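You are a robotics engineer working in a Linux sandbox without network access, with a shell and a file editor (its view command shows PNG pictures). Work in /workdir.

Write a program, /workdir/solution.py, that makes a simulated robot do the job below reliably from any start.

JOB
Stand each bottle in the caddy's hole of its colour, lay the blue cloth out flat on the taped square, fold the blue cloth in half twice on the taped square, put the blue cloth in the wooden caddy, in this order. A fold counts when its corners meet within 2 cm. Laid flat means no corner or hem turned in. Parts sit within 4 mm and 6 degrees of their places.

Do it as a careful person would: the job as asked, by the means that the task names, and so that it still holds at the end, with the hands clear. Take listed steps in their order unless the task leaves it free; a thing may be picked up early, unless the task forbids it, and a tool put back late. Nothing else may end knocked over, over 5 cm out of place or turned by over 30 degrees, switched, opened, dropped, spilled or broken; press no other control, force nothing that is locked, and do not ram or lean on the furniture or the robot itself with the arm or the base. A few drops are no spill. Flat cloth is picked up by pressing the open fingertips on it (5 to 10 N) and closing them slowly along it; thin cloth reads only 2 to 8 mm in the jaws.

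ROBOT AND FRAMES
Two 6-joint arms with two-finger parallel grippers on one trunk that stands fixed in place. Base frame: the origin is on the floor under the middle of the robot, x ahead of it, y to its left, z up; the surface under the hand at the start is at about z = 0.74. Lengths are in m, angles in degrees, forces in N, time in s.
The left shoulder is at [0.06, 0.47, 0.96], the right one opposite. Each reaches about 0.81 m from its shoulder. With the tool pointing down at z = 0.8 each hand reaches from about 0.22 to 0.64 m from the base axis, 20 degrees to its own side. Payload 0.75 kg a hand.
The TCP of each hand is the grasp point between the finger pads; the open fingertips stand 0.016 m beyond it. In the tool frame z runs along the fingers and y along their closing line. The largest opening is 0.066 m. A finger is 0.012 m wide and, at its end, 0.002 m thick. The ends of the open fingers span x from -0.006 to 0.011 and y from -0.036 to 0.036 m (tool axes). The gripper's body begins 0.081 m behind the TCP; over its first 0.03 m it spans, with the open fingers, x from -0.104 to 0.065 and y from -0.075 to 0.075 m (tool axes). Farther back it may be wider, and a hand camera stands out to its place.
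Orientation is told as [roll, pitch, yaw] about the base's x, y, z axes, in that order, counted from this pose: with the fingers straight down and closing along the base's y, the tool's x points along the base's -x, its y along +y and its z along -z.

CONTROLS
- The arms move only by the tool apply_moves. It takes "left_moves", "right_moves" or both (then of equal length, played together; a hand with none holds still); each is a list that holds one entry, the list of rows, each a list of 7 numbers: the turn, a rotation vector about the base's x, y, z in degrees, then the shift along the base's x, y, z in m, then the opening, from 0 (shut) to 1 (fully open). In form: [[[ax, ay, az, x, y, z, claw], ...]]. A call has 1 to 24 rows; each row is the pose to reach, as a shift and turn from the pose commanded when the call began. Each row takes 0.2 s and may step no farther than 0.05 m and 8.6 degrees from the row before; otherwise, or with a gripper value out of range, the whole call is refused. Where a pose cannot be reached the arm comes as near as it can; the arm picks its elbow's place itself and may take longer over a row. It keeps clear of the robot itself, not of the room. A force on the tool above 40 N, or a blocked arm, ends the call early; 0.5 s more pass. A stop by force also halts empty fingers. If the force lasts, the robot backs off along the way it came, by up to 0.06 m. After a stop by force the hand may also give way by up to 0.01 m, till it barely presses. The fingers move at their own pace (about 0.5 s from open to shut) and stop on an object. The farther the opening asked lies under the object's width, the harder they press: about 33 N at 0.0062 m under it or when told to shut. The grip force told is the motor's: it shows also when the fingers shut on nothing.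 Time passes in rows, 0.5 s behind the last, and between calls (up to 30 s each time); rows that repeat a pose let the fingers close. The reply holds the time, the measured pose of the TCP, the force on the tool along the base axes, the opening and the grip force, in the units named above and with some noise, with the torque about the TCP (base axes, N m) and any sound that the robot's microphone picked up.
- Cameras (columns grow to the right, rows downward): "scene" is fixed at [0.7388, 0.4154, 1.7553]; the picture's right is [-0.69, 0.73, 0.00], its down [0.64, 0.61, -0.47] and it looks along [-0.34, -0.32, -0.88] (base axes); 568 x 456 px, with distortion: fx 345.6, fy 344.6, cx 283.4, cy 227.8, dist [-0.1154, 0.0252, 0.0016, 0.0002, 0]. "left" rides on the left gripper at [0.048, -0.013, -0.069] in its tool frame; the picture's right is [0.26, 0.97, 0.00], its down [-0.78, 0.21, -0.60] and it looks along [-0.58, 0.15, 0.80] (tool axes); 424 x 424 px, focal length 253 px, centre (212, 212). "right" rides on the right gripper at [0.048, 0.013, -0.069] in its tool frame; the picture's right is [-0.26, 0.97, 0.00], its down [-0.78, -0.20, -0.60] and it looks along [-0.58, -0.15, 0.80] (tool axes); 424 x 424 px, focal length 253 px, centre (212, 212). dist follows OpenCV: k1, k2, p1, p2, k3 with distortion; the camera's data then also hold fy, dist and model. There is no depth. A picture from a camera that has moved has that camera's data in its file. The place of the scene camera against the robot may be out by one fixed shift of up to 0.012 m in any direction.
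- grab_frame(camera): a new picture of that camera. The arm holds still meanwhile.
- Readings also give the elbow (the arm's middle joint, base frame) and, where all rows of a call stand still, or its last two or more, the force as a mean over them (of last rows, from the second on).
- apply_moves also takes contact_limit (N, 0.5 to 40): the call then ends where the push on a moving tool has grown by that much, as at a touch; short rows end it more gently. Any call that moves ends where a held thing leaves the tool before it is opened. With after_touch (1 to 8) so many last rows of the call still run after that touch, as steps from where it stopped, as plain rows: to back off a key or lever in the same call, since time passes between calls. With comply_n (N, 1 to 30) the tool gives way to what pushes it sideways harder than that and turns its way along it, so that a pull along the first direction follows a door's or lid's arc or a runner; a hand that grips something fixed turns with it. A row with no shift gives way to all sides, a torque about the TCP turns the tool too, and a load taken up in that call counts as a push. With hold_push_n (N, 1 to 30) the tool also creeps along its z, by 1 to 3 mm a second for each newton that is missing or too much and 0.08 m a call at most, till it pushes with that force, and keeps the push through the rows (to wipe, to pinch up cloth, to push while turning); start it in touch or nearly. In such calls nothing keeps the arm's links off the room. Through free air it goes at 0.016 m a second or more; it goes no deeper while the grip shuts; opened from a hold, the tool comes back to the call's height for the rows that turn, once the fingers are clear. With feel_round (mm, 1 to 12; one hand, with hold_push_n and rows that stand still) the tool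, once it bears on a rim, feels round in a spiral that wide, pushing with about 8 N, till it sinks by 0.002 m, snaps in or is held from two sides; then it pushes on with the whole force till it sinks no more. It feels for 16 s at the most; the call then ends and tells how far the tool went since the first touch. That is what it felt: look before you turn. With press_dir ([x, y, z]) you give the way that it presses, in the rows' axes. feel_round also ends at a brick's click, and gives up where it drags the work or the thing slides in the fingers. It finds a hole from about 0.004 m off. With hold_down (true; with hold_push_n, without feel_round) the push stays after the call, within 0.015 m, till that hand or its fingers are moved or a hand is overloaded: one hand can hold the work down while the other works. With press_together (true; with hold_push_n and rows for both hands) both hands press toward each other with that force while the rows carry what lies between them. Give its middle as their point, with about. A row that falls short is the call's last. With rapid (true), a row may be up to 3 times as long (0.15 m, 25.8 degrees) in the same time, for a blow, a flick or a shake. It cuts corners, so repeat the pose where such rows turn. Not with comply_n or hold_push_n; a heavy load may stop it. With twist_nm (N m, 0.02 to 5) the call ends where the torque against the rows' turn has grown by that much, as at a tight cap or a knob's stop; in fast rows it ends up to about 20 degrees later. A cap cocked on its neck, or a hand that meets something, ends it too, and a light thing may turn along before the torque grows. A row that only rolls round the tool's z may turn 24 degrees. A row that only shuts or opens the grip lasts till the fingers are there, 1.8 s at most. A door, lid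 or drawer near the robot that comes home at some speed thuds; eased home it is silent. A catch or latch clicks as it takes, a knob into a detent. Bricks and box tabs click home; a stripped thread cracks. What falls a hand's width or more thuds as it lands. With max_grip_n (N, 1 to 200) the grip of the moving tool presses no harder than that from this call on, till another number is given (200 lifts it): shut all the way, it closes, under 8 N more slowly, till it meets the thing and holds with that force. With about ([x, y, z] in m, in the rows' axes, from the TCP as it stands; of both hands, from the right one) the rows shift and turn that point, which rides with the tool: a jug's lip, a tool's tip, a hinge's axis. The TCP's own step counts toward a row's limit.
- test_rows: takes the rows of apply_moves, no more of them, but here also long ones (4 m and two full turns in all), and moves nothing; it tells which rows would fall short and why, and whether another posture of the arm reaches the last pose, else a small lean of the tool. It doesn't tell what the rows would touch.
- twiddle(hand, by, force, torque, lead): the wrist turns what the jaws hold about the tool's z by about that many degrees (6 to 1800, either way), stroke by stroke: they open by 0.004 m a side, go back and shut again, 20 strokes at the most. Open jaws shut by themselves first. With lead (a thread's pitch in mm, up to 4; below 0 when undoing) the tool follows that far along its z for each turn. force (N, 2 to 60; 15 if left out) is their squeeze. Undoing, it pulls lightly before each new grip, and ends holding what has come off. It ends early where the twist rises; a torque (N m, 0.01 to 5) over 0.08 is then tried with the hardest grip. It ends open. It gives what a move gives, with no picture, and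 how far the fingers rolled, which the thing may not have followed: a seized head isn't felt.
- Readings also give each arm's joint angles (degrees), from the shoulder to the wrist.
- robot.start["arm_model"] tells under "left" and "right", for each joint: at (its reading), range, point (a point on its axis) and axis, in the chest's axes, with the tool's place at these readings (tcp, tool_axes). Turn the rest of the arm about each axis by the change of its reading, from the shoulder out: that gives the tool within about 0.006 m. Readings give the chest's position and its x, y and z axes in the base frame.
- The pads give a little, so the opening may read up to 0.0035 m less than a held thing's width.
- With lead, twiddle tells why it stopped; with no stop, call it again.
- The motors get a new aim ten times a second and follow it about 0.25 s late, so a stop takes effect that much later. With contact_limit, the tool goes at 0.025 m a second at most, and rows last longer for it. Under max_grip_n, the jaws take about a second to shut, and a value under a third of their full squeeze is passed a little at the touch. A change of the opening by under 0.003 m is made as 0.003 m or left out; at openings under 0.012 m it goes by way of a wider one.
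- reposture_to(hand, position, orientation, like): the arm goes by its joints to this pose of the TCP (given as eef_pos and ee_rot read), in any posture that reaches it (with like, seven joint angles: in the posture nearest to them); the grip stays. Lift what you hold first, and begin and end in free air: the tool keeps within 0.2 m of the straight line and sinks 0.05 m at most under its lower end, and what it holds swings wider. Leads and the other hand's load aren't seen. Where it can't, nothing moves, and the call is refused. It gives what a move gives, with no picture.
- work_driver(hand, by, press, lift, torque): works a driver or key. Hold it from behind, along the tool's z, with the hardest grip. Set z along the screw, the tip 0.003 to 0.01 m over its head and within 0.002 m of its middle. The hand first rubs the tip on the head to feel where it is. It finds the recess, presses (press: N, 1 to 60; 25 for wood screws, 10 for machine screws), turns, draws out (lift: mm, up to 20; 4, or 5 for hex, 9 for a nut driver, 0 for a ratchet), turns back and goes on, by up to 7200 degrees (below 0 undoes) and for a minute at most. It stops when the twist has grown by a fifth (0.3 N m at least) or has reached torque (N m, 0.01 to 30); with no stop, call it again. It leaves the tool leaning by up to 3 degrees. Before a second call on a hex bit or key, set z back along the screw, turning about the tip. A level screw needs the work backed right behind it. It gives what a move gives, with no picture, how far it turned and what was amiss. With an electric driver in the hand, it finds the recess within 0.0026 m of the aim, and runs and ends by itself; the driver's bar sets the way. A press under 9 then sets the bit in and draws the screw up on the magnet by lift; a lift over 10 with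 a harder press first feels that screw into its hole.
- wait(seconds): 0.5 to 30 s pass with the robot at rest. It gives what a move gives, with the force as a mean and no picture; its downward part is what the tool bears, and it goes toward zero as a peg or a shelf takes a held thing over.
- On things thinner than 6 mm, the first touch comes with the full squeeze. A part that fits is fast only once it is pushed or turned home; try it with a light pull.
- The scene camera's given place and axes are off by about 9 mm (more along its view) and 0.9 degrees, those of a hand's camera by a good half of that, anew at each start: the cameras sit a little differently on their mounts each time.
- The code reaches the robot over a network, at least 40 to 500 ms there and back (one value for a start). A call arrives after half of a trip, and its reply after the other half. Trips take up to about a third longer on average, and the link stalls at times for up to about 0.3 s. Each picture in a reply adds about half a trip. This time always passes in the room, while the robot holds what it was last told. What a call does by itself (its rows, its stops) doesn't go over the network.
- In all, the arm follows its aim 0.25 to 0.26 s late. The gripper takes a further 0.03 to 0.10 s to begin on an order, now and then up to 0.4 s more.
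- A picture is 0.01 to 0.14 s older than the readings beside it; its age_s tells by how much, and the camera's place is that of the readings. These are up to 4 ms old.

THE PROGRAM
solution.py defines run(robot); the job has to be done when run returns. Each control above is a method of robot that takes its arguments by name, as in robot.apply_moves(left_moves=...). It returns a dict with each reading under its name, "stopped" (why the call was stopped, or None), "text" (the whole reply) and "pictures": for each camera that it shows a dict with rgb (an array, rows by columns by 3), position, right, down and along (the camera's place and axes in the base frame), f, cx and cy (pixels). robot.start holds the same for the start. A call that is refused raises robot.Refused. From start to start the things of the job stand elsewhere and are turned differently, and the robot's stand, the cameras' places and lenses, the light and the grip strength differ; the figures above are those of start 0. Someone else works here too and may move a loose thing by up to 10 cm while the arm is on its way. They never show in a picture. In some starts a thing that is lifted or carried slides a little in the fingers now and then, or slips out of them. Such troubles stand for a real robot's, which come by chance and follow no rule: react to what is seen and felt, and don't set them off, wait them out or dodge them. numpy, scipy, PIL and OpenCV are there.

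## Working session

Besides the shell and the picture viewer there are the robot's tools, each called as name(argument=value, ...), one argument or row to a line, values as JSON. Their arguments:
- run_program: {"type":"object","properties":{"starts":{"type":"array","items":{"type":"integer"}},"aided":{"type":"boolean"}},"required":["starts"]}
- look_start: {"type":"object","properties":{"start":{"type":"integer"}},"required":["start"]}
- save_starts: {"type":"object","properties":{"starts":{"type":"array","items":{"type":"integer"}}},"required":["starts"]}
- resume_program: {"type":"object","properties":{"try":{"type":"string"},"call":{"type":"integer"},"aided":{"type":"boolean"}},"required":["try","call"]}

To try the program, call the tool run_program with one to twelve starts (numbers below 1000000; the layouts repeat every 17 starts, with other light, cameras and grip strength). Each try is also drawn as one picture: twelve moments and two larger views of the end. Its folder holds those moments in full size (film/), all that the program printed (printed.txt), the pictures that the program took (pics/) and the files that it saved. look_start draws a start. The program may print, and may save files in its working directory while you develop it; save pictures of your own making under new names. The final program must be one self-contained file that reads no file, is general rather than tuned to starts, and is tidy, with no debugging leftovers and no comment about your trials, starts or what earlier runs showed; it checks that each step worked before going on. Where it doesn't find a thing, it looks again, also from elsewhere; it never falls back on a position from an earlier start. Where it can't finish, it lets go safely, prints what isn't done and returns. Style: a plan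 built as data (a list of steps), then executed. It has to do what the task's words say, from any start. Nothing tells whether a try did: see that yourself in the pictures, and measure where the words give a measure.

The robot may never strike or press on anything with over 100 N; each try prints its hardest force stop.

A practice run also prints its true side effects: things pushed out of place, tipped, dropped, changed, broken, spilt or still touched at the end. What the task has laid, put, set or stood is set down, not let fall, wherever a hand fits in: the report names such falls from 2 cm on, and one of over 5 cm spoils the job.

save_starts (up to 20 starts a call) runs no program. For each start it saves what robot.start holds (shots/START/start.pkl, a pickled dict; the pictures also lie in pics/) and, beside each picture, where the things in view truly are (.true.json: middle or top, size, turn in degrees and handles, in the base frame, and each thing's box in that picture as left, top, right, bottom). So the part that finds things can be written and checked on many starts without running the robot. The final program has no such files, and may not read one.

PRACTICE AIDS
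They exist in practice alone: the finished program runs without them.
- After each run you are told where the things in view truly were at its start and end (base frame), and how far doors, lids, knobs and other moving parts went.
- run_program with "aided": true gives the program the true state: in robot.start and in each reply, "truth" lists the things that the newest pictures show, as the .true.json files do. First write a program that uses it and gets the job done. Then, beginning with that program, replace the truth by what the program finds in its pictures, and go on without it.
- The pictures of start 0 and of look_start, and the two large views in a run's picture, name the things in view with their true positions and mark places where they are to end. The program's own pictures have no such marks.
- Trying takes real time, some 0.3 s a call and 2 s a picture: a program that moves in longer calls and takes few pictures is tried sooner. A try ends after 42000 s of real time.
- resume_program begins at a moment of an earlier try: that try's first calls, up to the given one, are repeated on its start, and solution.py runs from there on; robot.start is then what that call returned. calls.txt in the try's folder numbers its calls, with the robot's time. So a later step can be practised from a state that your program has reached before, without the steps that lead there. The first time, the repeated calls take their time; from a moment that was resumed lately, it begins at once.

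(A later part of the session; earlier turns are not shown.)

```bash
cd /workdir/dev && cat t97.py; cat build.py; cat r12.py; cat q.sh; cat o.sh
```

```text
import re,glob,ast,sys,numpy as np
rows=[]
for r in sys.argv[1:]:
  for f in sorted(glob.glob(f'/workdir/runs/{int(r):03d}_start*/out.txt')):
    s=int(re.findall(r'start(\d+)',f)[0]); cur=None; area=None
    for l in open(f):
        m=re.match(r'\[(\d+) t=([\d.]+)\] +(.*)',l)
        if not m: continue
        x=m[3]
        if x.startswith('SPREAD'): cur=dict(s=s,n=int(m[1]),a0=area,holds=[],ops=[])
        elif cur and x.startswith('hold'): cur['holds'].append(ast.literal_eval(x.split('corners at ')[1])); cur['ops'].append(float(x.split()[3]))
        elif cur and x.startswith('set ['): cur['tilt']=ast.literal_eval(x.split('tilt ')[1])
        elif cur and x.startswith('MISHAP'): cur['mis']=x[-22:]
        elif x.startswith('SURVEY'):
            area=float(x.split('area ')[1].split()[0])
            if cur:
                try: cur['box']=ast.literal_eval(x.split('area ')[1].split(' ',1)[1])
                except Exception: cur['box']=None
                cur['a1']=area; rows.append(cur); cur=None
for c in rows:
    if c['a1']<0.94 and c['holds'] and c['holds'][0]: print(c['s'],c['n'],c['a0'],'->',c['a1'],'op',c['ops'],'near',[min(h) for h in c['holds']],[int(np.argmin(h)) for h in c['holds']],'tilt',[int(t[0]) for t in c.get('tilt',[])],c['box'] and (c['box'][0],c['box'][2]),c.get('mis',''))
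print(len(rows),'good',sum(c['a1']>=0.94 for c in rows),'tilts',np.percentile([t[0] for c in rows if c['a1']>=0.94 for t in c.get('tilt',[])],[5,50,95]))
print([ (c['s'],c['a1'],c.get('tilt')) for c in rows if c['s']%17==11 and c['a1']>=0.94])
import sys,glob,os,shutil
os.chdir('/workdir/dev')
parts=sorted(glob.glob('m[0-9]_*.py'))
if sys.argv[1:] and sys.argv[1]!='final': parts+=['devlog.py']+sys.argv[1:]
src='\n\n'.join(open(p).read().rstrip('\n')+'\n' for p in parts)
if sys.argv[1:]==['final']: src=''.join(l for l in src.splitlines(True) if not l.rstrip().endswith('#dev'))
compile(src,'solution.py','exec')
open('../solution.py','w').write(src); print(parts,len(src.split('\n')),'lines')
def snap(cloth, tag, *cams):
    for cam in cams or ("left",):
        cloth.rig.look(cam, tag + cam[0])
    say("   snap", tag, cloth_mm(), spread_of(), "op", round(cloth.arms["right"].opening * 1000, 1))


def watcher(place, yaw=-90, lean=35, height=0.2):
    return to(at(np.array(place), height), tool(yaw, lean), 1.0)


def tow(carry, centre, points, lever=0.11, step=0.016):
    """points: (x, y, height, tilt); the hand turns as a plate dragged by that point would."""
    here, u = np.r_[carry.middle, 0.028, 0, 0], unit(carry.middle - centre)
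    first, legs = heading(u), []
    for point in points:
        point = np.r_[point, 0][:5]
        n = int(np.ceil(max(dist(here[:3], point[:3]) / step, 1)))
        for k in range(1, n + 1):
            d = (point - here)[:2] / n
            u = unit(u + (d - (d @ u) * u) / lever)
            p = here + (point - here) * k / n
            way = carry.way + wrap(heading(u) - first)
            one = carry.leg(p[:2], p[2], way, p[3], step * 1.5)
            legs.append(leg(one[1], right=to(one[0]["right"][0], tilted(one[0]["right"][1], way + 90, p[4]))))
        here = point
        legs.append(None)
    say("   tow turn", round(wrap(heading(u) - first)))
    return legs


def play(cloth, legs, watch):
    part = []
    for k, one in enumerate(legs):
        if one is not None:
            part.append(one)
        elif part and (k == len(legs) - 1 or sum(l is None for l in legs[:k + 1]) in watch):
            cloth.move(*part, free=k < len(legs) - 1)
            snap(cloth, f"p{sum(l is None for l in legs[:k + 1])}", "left", "right")
            part = []


def stow_x(cloth, side, points, bite=0.034, off=0.0, watch=(), sweep=1.0, sense=-1, margin=0.01, lever=0.11):
    say("STOW", side, bite, off)
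    outline = cloth.outline()
    near_right, far_right, far_left, near_left = outline.box
    ahead, left = unit(far_right - near_right), unit(near_left - near_right)
    edge, outward = {"ridge": ((far_left + far_right) / 2 + off * left, ahead), "spine": ((near_right + far_right) / 2 + off * ahead, -left),
                     "corner": (far_right, unit(ahead - left))}[side]
    cloth.move(leg(left=watcher([-0.05, 0.24])))
    pinch = easiest(cloth.edge_pinches("right", edge, outward, bite, sense, layers=4, margin=margin))
    pinch.sweep = sweep
    cloth.approach(pinch)
    cloth.take(pinch)
    snap(cloth, "p0", "left", "right")
    cloth.move(leg(left=watcher([-0.02, 0.1], -80, 40, 0.17)))
    carry = Carry([pinch.arm], heading(outward))
    play(cloth, tow(carry, outline.centre, points, lever), watch)
    cloth.let_go(["right"])
    cloth.move(leg(left=resting("left")))
    cloth.move(leg(right=to(at([0.07, -0.33], 0.22))))
    snap(cloth, "e", "right")
#!/bin/bash
# q.sh START FOLDER CALL 'code' : queue a job
f=/workdir/tmp/queue/s$1_$(date +%s%N).py
printf 'rig, bottles, cloth = resumed(robot, "%s", %s)\n%s\n' "$2" "$3" "$4" > $f
#!/bin/bash
# o.sh folder [grep -v pattern]
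grep -v "${2:-settle\|press}" /workdir/runs/$1/out.txt | sed -e 's/ t=[0-9.]*//; s/, /,/g; s/array//g; s/  */ /g; s/the commanded pose is now the measured one//; s/(the readings are from after the stop)//; s/lay the cloth flat on the square//' | grep -v "\['stop" | cut -c1-220
```

```bash
cd /workdir/dev && python3 t86.py 041 | cut -c1-420; cat t86.py
```

```text
88 B@171 8 fe 36 O ! 49 O t 52 S 96 FLAT@372 F1[212] (7) F2[233] ((17)) STOW END36 |
      7 fe 14 O t 82 S 97 u 97 FLAT@700 F1[391] (8) F2[413] ((45)) |
      O t 34 O t 81 S 82 S 95 u 96 FLAT@1060 F1[579] (15) F2[600] ((36)) STOW END35 |
     
89 ! B@163 6 fe 22 O t 41 O t 53 O ! 54 O t 49 S 96 FLAT@488 F1[292] (9) F2[313] ((16)) |
      O t 54 S 83 S 98 u 98 FLAT@726 F1[429] (12) F2[448] ((14)) STOW END28 |
      7 fe 17 O ! 18 O t t 47 S 52
90 ! B@320 37 fe 23 O t 87 S 86 S 65 S 83 S 82 O t 63 O t 43 O t 63 O t 37 O t 40 O t 66
91 ! B@211 10 fe 26 O t 47 O t 68 O t 46 O ! 35 O t t 60 S 77 S 95 u 96 FLAT@756 F1[401] (13) F2[422] ((24)) STOW END29 |
      6 fe 23 O ! 28 O ! 25 O t 49
92 ! B@204 5 fe 19 O t ! 44 O t 67 S 98 u 98 u 97 u 97 S 97 S 97 S 85 O t t 91 S 96 S 97 FLAT@887 F1[458] (9) F2[479] ((15)) STOW END11 |
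      5 fe 22 O t t 45
93 ! B@228 8 fe 23 O ! 27 O t 68 S 97 FLAT@431 F1[213] (3) F2[234] ((10)) |
      O t t 37 O t 51 S 98 FLAT@790 F1[375] (8) F2[393] ((23)) STOW END49 |
      5 fe 25 O ! 25 O ! 26 O ! 26 O ! 26
94 ! B@168 6 fe 25 O t 46 S 96 S 98 u 98 u 98 FLAT@428 F1[250] (7) F2[271] ((26)) |
      O t 54 S 97 FLAT@638 F1[360] (62) F2[381] ((76)) |
      O t 46 S ! 46 S 41 O t 51 O t 97 u 97 FLAT@1013 F1[561] (14) F2[579] ((15)) STOW END15 |
     
95 ! B@181 10 fe 23 O t 44 O t 61 S 96 FLAT@435 F1[250] ! 90 S 87 S 97 u 97 FLAT@572 F1[337] (8) F2[358] ((22)) |
      O t 60 S 95 FLAT@760 F1[440] (9) F2[461] ((20)) STOW END52 7 END52 |
      7 fe 24 O t 62 S ! 64 S 97 FLAT@1115 F1[639] (11) F2[660] ((100)) |
     
96 ! B@190 6 fe 20 O t t 32 O t 70 S 82 S 92 S 85 S 77 O t 53 O t 75 O t 50 O t 48 O t 50 O t 45 O t 45 O t 47
97 ! B@180 23 fe 22 O t t 47 O t 49 S 48 O t ! 26 O t ! 33 O t 59 S 98 FLAT@642 F1[393] (9) F2[414] ((19)) |
      O ! 23 O t 46 S 96 u 97 u 97 FLAT@905 F1[550] (6) F2[568] ((134)) |
      O t t ! 58
98 ! B@197 8 fe 22 O ! 22 O t 57 O ! 63 O ! 68 O t 59 S 97 FLAT@508 F1[270] (17) F2[288] ((32)) |
      O t 62 S 97 u 97 FLAT@733 F1[385] (11) F2[406] ((15)) |
      O t 49 S 51 S 46 S 45 S 45 O t 53
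99 B@166 5 fe 22 O t ! 32 O t 59 S 97 u 97 S 98 FLAT@477 F1[259] (5) F2[279] ((18)) |
      O t 61 S 84 S 84 S 83 S 96 FLAT@812 F1[435] (12) F2[456] ((25)) END25 25 STOW END33 |
      7 fe 32 O t 51
"""compact timeline of a run: one line per start"""
import sys,re,glob,ast
import numpy as np
from scipy.spatial.distance import pdist
run=int(sys.argv[1])
for f in sorted(glob.glob(f'/workdir/runs/{run:03d}_start*/out.txt'),key=lambda f:int(re.findall(r'start(\d+)',f)[0])):
    out=[];last=None
    for l in open(f):
        m=re.match(r'\[(\d+) t=([\d.]+)\] +(.*)',l)
        if not m: continue
        n,t,x=int(m[1]),float(m[2]),m[3]
        if x.startswith('SURVEY'):
            o=x.split()[2]; C=re.search(r'\[\[.*?\]\]',x)
            if last in('F2','F1') and C and o!='None':
                C=np.array(ast.literal_eval(C[0])); D=np.sort(pdist(C))
                out.append(f"({round(D[1])})" if last=='F1' else f"(({round(D[-1])}))")
            else: out.append(f"{float(x.split('area ')[1].split()[0])*100:.0f}")
            last=None
        elif x.startswith('END'):
            e=re.search(r'\]\] (\[.*?\])',x); out.append('END'+(str(max(ast.literal_eval(e[1]))) if e else ''))
        else:
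            for k,c in (('FETCH','fe'),('OPEN UP','O'),('TRAIL','t'),('SPREAD','S'),('UNCURL','u'),('FOLD 1','F1'),('FOLD 2','F2'),('STOW','STOW'),('MISHAP','!'),('DONE stand',f'B@{t:.0f}'),('DONE lay',f'FLAT@{t:.0f}'),('AGAIN','|\n     ')):
                if x.startswith(k): out.append(c+(f'[{n}]' if c[0]=='F' and c[1] in '12' else '')); last=c
    print(re.findall(r'start(\d+)',f)[0],' '.join(out))
```

```bash
cd /workdir/dev && python3 t97.py 35 41 | awk '$3<0.72 || $5<0.72' | cut -c1-170 | head -60; grep -n "def route" -A62 m1_core.py
```

```text
76 164 0.56 -> 0.86 op [2.1, 3.0] near [13, 32] [3, 0] tilt [-15, -13] ([225, 275], [4, 7, 4, 6]) 
78 555 0.51 -> 0.61 op [2.5, 1.4] near [44, 42] [3, 2] tilt [-13, -19] ([266, 229], [46, 91, 19, 14]) 
78 582 0.61 -> 0.83 op [2.2, 2.4] near [22, 36] [3, 2] tilt [-10, -18] ([224, 275], [24, 18, 4, 8]) 
79 473 0.66 -> 0.93 op [1.9, 2.4] near [48, 23] [1, 2] tilt [-2, -1] ([276, 254], [11, 7, 50, 8]) 
80 353 0.45 -> 0.47 op [2.0, 2.3] near [46, 22] [0, 1] tilt [-15, -17] ([165, 344], [4, 105, 95, 13]) 
80 428 0.57 -> 0.92 op [2.3, 2.0] near [30, 49] [0, 3] tilt [-11, -11] ([254, 275], [4, 47, 4, 10]) 
80 762 0.64 -> 0.93 op [2.0, 1.6] near [24, 52] [0, 1] tilt [-11, -11] ([256, 272], [9, 45, 6, 11]) 
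81 163 0.51 -> 0.83 op [2.3, 3.0] near [41, 20] [0, 1] tilt [-18, -12] ([226, 277], [6, 15, 18, 7]) 
82 179 0.44 -> 0.45 op [3.0, 2.4] near [28, 40] [0, 1] tilt [-13, -21] ([219, 242], [21, 3, 42, 125]) 
82 297 0.49 -> 0.75 op [12.2, 2.4] near [38, 14] [0, 3] tilt [-16, -22] ([247, 273], [8, 90, 43, 6]) 
84 457 0.46 -> 0.88 op [1.9, 2.5] near [14, 36] [3, 2] tilt [-15, -12] ([266, 269], [48, 10, 26, 4]) 
85 567 0.57 -> 0.85 op [2.3, 2.0] near [36, 30] [3, 0] tilt [-11, -14] ([241, 255], [3, 8, 4, 3]) 
85 703 0.5 -> 0.85 op [2.3, 2.2] near [28, 31] [3, 1] tilt [-15, -9] ([241, 256], [5, 9, 8, 5]) 
86 586 0.52 -> 0.85 op [1.8, 2.1] near [37, 24] [3, 0] tilt [-11, -13] ([245, 253], [3, 8, 11, 5]) 
87 219 0.5 -> 0.55 op [2.3, 1.7] near [32, 12] [2, 1] tilt [-16, -16] ([225, 249], [3, 5, 36, 93]) 
89 371 0.54 -> 0.83 op [2.2, 2.2] near [26, 21] [2, 0] tilt [-14, -7] ([242, 256], [6, 5, 17, 15]) 
89 593 0.47 -> 0.52 op [2.2, 2.4] near [10, 24] [3, 1] tilt [-8, -13] ([210, 256], [58, 3, 10, 104]) 
90 233 0.86 -> 0.65 op [2.5, 2.2] near [117, 54] [0, 0] tilt [-17, -3] ([230, 234], [5, 14, 17, 29]) 
90 256 0.65 -> 0.83 op [2.5, 2.2] near [110, 72] [3, 3] tilt [-16, -3] ([265, 245], [13, 1, 19, 10]) 
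91 338 0.6 -> 0.77 op [2.1, 2.3] near [20, 46] [0, 3] tilt [-13, -11] ([274, 217], [8, 36, 5, 24]) 
94 448 0.46 -> 0.41 op [2.4, 2.1] near [16, 41] [3, 0] tilt [-16, -14] ([197, 301], [3, 106, 110, 5]) 
96 234 0.7 -> 0.82 op [2.4, 2.4] near [29, 35] [3, 2] tilt [-4, -6] ([248, 270], [2, 4, 45, 11]) 
97 229 0.49 -> 0.48 op [2.7, 2.1] near [33, 29] [2, 1] tilt [-10, -10] ([189, 345], [5, 122, 114, 4]) 
98 463 0.49 -> 0.51 op [2.2, 2.2] near [77, 96] [3, 2] tilt [-16, -18] ([141, 290], [20, 18, 9, 19]) 
98 487 0.51 -> 0.46 op [1.8, 2.2] near [34, 20] [0, 2] tilt [-13, -15] ([145, 270], [20, 13, 11, 37]) 
98 507 0.46 -> 0.45 op [2.5, 3.2] near [31, 36] [0, 2] tilt [-13, -17] ([144, 267], [23, 6, 4, 45]) 
98 528 0.45 -> 0.45 op [2.9, 2.5] near [51, 99] [3, 1] tilt [-18, -19] ([135, 279], [15, 12, 12, 17]) 
99 337 0.61 -> 0.84 op [2.4, 1.8] near [29, 38] [1, 0] tilt [-14, -18] ([225, 277], [19, 9, 8, 4]) 
537:    def route(self, legs):
538-        hands = [hand for hand in HANDS if any(hand in goals for goals, _, _ in legs)]
539-        now = {h: (*self.arms[h].aim, self.arms[h].claw, self.arms[h].push) for h in hands}
540-        paths = {h: [] for h in hands}
541-        for goals, step, rows in legs:
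542-            ends = {h: tuple(old if new is None else new for old, new in zip(now[h], goals.get(h, now[h])))
543-                    for h in hands}
544-            turns = {h: self.arms[h].yaw_of(*ends[h][:2]) - self.arms[h].yaw_of(*now[h][:2]) for h in hands}
545-            for h in hands:
546-                angle = max(abs(turns[h]), turn_between(ends[h][1], now[h][1]))
547-                rows = max(rows, dist(ends[h][0], now[h][0]) / step, angle / 7.4)
548-            rows = int(np.ceil(rows))
549-            for h in hands:
550-                paths[h] += between(now[h], ends[h], np.arange(1, rows + 1) / rows, turns[h])
551-            now = ends
552-        return paths
553-
554-    def commands(self, paths):
555-        """Rows {hand: (p, R, claw, 0)} of commanded poses, none farther apart than a row may step."""
556-        rows = [{h: (*self.arms[h].told, self.arms[h].claw, 0) for h in paths}]
557-        for waypoints in zip(*paths.values()):
558-            last = rows[-1]
559-            row = {h: (*self.arms[h].order(p, R, push), claw, 0) for h, (p, R, claw, push) in zip(paths, waypoints)}
560-            parts = max(max(dist(row[h][0], last[h][0]) / 0.0495, turn_between(row[h][1], last[h][1]) / 8.55) for h in row)
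561-            parts = max(1, int(np.ceil(parts)))
562-            pieces = {h: between(last[h], row[h], np.arange(1, parts + 1) / parts) for h in row}
563-            rows += [{h: pieces[h][k] for h in row} for k in range(parts)]
564-        return rows[1:]
565-
566-    def move(self, *legs, free=True, **options):
567-        """Plays the legs. free: the hands end in free air."""
568-        self.follow(self.route(legs), free, **options)
569-
570-    def follow(self, paths, free, **options):
571-        rows = self.commands(paths)
572-        self.moves += 1
573-        for first in range(0, len(rows), 24):
574-            part = rows[first:first + 24]
575-            moves = {}
576-            for hand in paths:
577-                p0, R0 = self.arms[hand].told
578-                moves[hand + "_moves"] = [[[*np.degrees(log_rot(R @ R0.T)).tolist(), *(p - p0).tolist(),
579-                                            float(np.clip(claw, 0, 1))] for p, R, claw, _ in (row[hand] for row in part)]]
580-            reply = self.robot.apply_moves(**moves, **options)
581-            self.time = reply["t"]
582-            for arm in self.arms.values():
583-                arm.read(reply)
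584-            for hand in paths:
585-                p, R, self.arms[hand].claw, _ = part[-1][hand]
586-                self.arms[hand].told = (p, R)
587-            if reply["stopped"] or "out of reach" in reply["text"]:
588-                for hand in paths:
589-                    self.arms[hand].resume()
590-                raise Stopped(reply["stopped"] or "a pose is out of reach")
591-        for hand in paths:
592-            if free and not self.arms[hand].push.any():
593-                self.arms[hand].learn_offset()
594-
595-    def come_anew(self, **goals):
596-        """Comes down on the goals from a little above, so that the joints' friction acts as it did before."""
597-        aside = {}
598-        for hand, (p, R, _, _) in goals.items():
599-            arm = self.arms[hand]
```

```bash
cd /workdir/dev && cp -r /workdir/dev /workdir/dev_run50 && python3 t87.py 041 | cut -c1-200 | head -40; grep -n "def order" -B32 -A22 m1_core.py
```

```text
88 233 max 17 | 0.0 0.015 0.058 16.0 | sp ['3.2'] arch ['4.2'] | half [([0, -4], 1, 6), ([1, -5], 1, 2)] -> 3 [[14, 3, 1], [0, 2, 5], [-2, 0, 4]] ['3.9 0.8'] [('-4', '[4, 8, 7, 5]')]
88 413 max 45 | 1.0 0.015 0.05 24.0 | sp ['3.4'] arch ['4.4'] | half [([-1, 2], 3, 4), ([-2, -1], 1, 9)] -> 1 [[42, -4, 1], [0, -2, 7], [-3, -9, 2]] ['2.  3.9'] [('-7', '[7, 9, 5, 5]')]
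88 600 max 36 | 0.0 0.015 0.058 24.0 | sp ['3.2'] arch ['4.8'] | half [([4, -9], 1, 12), ([2, -3], 6, 9)] -> 3 [[23, 4, 1], [6, -8, 30], [-5, -7, 10]] ['4.9 1.1'] [('-9', '[12, 9, 10, 10]')]
89 313 max 16 | 0.0 0.015 0.05 16.0 | sp ['3.3'] arch ['4.2'] | half [([1, 1], 1, 10), ([-2, -5], 5, 6)] -> 2 [[9, 3, 1], [4, -1, 9], [-2, -5, 9]] ['8.7 1.4'] [('-5', '[8, 8, 7, 7]')]
89 448 max 14 | 1.0 0.01 0.05 24.0 | sp ['3.3'] arch ['4.4'] | half [([3, 8], 1, 9), ([-2, 9], 1, 2)] -> 7 [[5, 1, 1], [11, 2, 9], [-3, 2, 9]] ['6.4 0.3'] [('-6', '[5, 8, 6, 7]')]
91 422 max 24 | 1.0 0.01 0.05 16.0 | sp ['3.2'] arch ['13.6'] | half [([1, -6], 3, 4), ([-1, -12], 10, 15)] -> 1 [[17, 6, 4], [9, 9, 17], [19, 8, 14]] [' 5.9 10.1'] [('-4', '[9, 12, 14, 14]')]
92 479 max 15 | 0.0 0.01 0.058 16.0 | sp ['3.5'] arch ['4.4'] | half [([-1, 3], 1, 2), ([2, 8], 1, 3)] -> 4 [[5, 1, 3], [8, -6, 7], [-7, -6, 4]] ['6.9 3.5'] [('-5', '[5, 8, 9, 8]')]
93 234 max 10 | 0.0 0.01 0.058 24.0 | sp ['3.2'] arch ['3.8'] | half [([1, 2], 6, 7), ([2, 1], 1, 3)] -> 1 [[9, 0, 1], [8, 3, 6], [2, 6, 3]] ['1.1 4.2'] [('-14', '[6, 9, 6, 4]')]
93 393 max 23 | 1.0 0.015 0.05 16.0 | sp ['3.1'] arch ['4.2'] | half [([1, -1], 1, 9), ([-2, 5], 6, 7)] -> 4 [[8, 2, 1], [-1, -6, 12], [-9, -10, 10]] ['8.7 5.2'] [('-5', '[6, 10, 11, 9]')]
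94 271 max 26 | 0.0 0.015 0.058 24.0 | sp ['3.3'] arch ['4.2'] | half [([0, -3], 1, 5), ([1, -4], 2, 8)] -> 1 [[12, -20, 1], [-6, -4, 12], [-8, -9, 5]] ['3.9 4.7'] [('-8', '[8, 10, 7, 9]')]
94 381 max 76 | 1.0 0.015 0.058 24.0 | sp ['3.6'] arch ['4.2'] | half [([0, -1], 1, 3), ([-46, -42], 2, 5)] -> 6 [[64, -31, 1], [-4, 3, 8], [-2, -36, 3]] ['0.2 1.9'] [('-7', '[7, 8, 6, 6]')]
94 579 max 15 | 1.0 0.01 0.05 24.0 | sp ['3.3'] arch ['3.9'] | half [([1, -3], 1, 15), ([2, -1], 1, 2)] -> 3 [[10, -1, 1], [-2, -8, 7], [-3, -4, 3]] ['3.7 4.5'] [('-8', '[4, 8, 8, 8]')]
95 358 max 22 | 0.0 0.015 0.058 24.0 | sp ['3.3'] arch ['4.1'] | half [([-2, -7], 1, 2), ([3, -1], 1, 4)] -> 1 [[15, 4, 4], [6, -1, 9], [-3, -8, 2]] ['1.9 6.9'] [('-7', '[10, 9, 8, 8]')]
95 461 max 20 | 0.0 0.015 0.05 24.0 | sp ['3.3'] arch ['4.1'] | half [([4, -7], 3, 6), ([2, 0], 1, 3)] -> 4 [[12, 1, 3], [9, -4, 10], [-1, -13, 8]] ['1.  9.8'] [('-5', '[8, 8, 7, 4]')]
95 660 max 100 | 0.0 0.015 0.058 24.0 | sp ['3.3'] arch ['2.2'] | half [([2, 5], 1, 11), ([4, 1], 1, 3)] -> 4 [[46, 88, 4], [44, 90, 3], [-12, 25, 1]] ['23.7 49.4'] [('23', '[25, 39, 33, 37]')]
97 414 max 19 | 1.0 0.015 0.05 24.0 | sp ['3.8'] arch ['5.3'] | half [([-2, -1], 1, 2), ([-5, -5], 9, 13)] -> 4 [[7, 3, 1], [-2, 3, 15], [1, -9, 14]] ['0.5 7.2'] [('-3', '[8, 10, 6, 7]')]
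97 568 max 134 | 0.0 0.015 0.058 16.0 | sp ['3.4'] arch ['8.2'] | half [([1, -5], 1, 5), ([1, -4], 1, 5)] -> 1 [[104, 84, 10], [52, 87, 1], [1, 2, 2]] ['29.7 40.8'] [('3', '[38, 35, 4, 50]')]
98 288 max 32 | 1.0 0.01 0.05 16.0 | sp ['3.2'] arch ['5.0'] | half [([9, -5], 1, 15), ([1, -1], 1, 3)] -> 7 [[8, 3, 1], [-2, -6, 7], [-11, -20, 12]] ['3.9 2.4'] [('-6', '[4, 7, 11, 11]')]
98 406 max 15 | 0.0 0.01 0.05 16.0 | sp ['3.2'] arch ['5.4'] | half [([1, -4], 1, 11), ([3, 1], 2, 5)] -> 11 [[7, 2, 1], [3, -5, 13], [-2, -5, 10]] [' 6.1 -1.3'] [('-4', '[3, 10, 11, 9]')]
99 279 max 18 | 0.0 0.015 0.058 16.0 | sp ['3.6'] arch ['4.0'] | half [([2, -5], 1, 3), ([-1, 0], 5, 9)] -> 1 [[12, 2, 2], [-2, -2, 13], [-4, -2, 8]] ['2.8 3.7'] [('-6', '[4, 7, 9, 8]')]
99 456 max 25 | 1.0 0.01 0.058 24.0 | sp ['3.2'] arch ['4.0'] | half [([-1, 7], 1, 2), ([-1, 7], 1, 10)] -> 1 [[16, 10, 2], [8, 0, 15], [-5, -3, 5]] ['7.  7.7'] [('-12', '[12, 7, 11, 15]')]
451-            return R
452-        return exp_rot(across * (brentq(excess, 0.0, 1.0, xtol=1e-4) if excess(1.0) < 0 else 1.0)) @ R
453-
454-    def facing(self, p):
455-        return heading(np.asarray(p)[:2] - self.shoulder[:2])
456-
457-    def yaw_of(self, p, R):
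458-        """The hand's heading, counted so that it never passes the wrist's end."""
459-        return self.facing(p) + wrap(swing_and_yaw(R)[1] - self.facing(p))
460-
461-    def reaches(self, p, R):
462-        """Whether the pose is reached clear of the joints' ends and of the stretched postures."""
463-        if self.overreach(p, R) > -0.004:
464-            return False
465-        q, miss = self.solve(p, R)
466-        margin = np.array([5, 4, 4, 5, 4, 10])
467-        return miss < 0.001 and q[4] > 12 and (q > self.limits[0] + margin).all() and (q < self.limits[1] - margin).all()
468-
469-    def read(self, reply):
470-        turn = Rotation.from_euler("xyz", reply[self.name + "_ee_rot"], degrees=True).as_matrix()
471-        rounded = np.array(reply[self.name + "_joint angles"])[JOINTS]
472-        q, miss = self.inverse(np.array(reply[self.name + "_eef_pos"]), turn @ POINTING_DOWN, rounded)
473-        self.q = q if np.abs(q - rounded).max() < 1.0 else rounded
474-        self.opening, self.grip = reply[self.name + "_opening"], reply[self.name + "_grip_force"]
475-        self.force = np.array(reply[self.name + "_force"])
476-
477-    def resume(self):
478-        """Takes the present posture as the one that was asked for."""
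479-        self.wanted, self.drag, self.push = self.q.copy(), np.zeros(6), np.zeros(3)
480-        self.told = self.forward(self.q + SAG)[:2]
481-        self.aim = self.pose()
482-
483:    def order(self, p, R, push):
484-        """The TCP pose to command for a fingertip pose, allowing for sag, friction and a push."""
485-        q = self.solve(p, self.eased(p, R), self.wanted)[0]
486-        self.drag = np.clip(self.drag + (q - self.wanted) / 0.08, -1, 1)
487-        self.wanted, self.aim, self.push = q, (p, R), push
488-        give = self.forward(q)[2][:3].T @ push / STIFFNESS
489-        return self.forward(np.clip(q + SAG + FRICTION * self.drag + give, *(self.limits + [[0.5], [-0.5]])))[:2]
490-
491-    def learn_offset(self):
492-        """In free air, what the arm is off by shows where its command truly lies."""
493-        found = self.wanted + 0.9 * (self.q - self.wanted)
494-        (p, R), (p_wanted, R_wanted) = self.forward(found)[:2], self.forward(self.wanted)[:2]
495-        self.told, self.wanted = (self.told[0] + p - p_wanted, R @ R_wanted.T @ self.told[1]), found
496-
497-    def camera(self):
498-        p, R = self.true_tcp(self.q)
499-        return p + R @ (self.mount[0] + self.errors[9:12]), R @ exp_rot(self.errors[12:]) @ self.mount[1]
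500-
501-    def tips_in_picture(self, view, points=TIP_CORNERS):
502-        local = (points * [1, self.side, 1] - self.mount[0] - self.errors[9:12]) @ exp_rot(self.errors[12:]) @ self.mount[1]
503-        return local[:, :2] / local[:, 2:] * view.focal + view.centre
504-
505-
```

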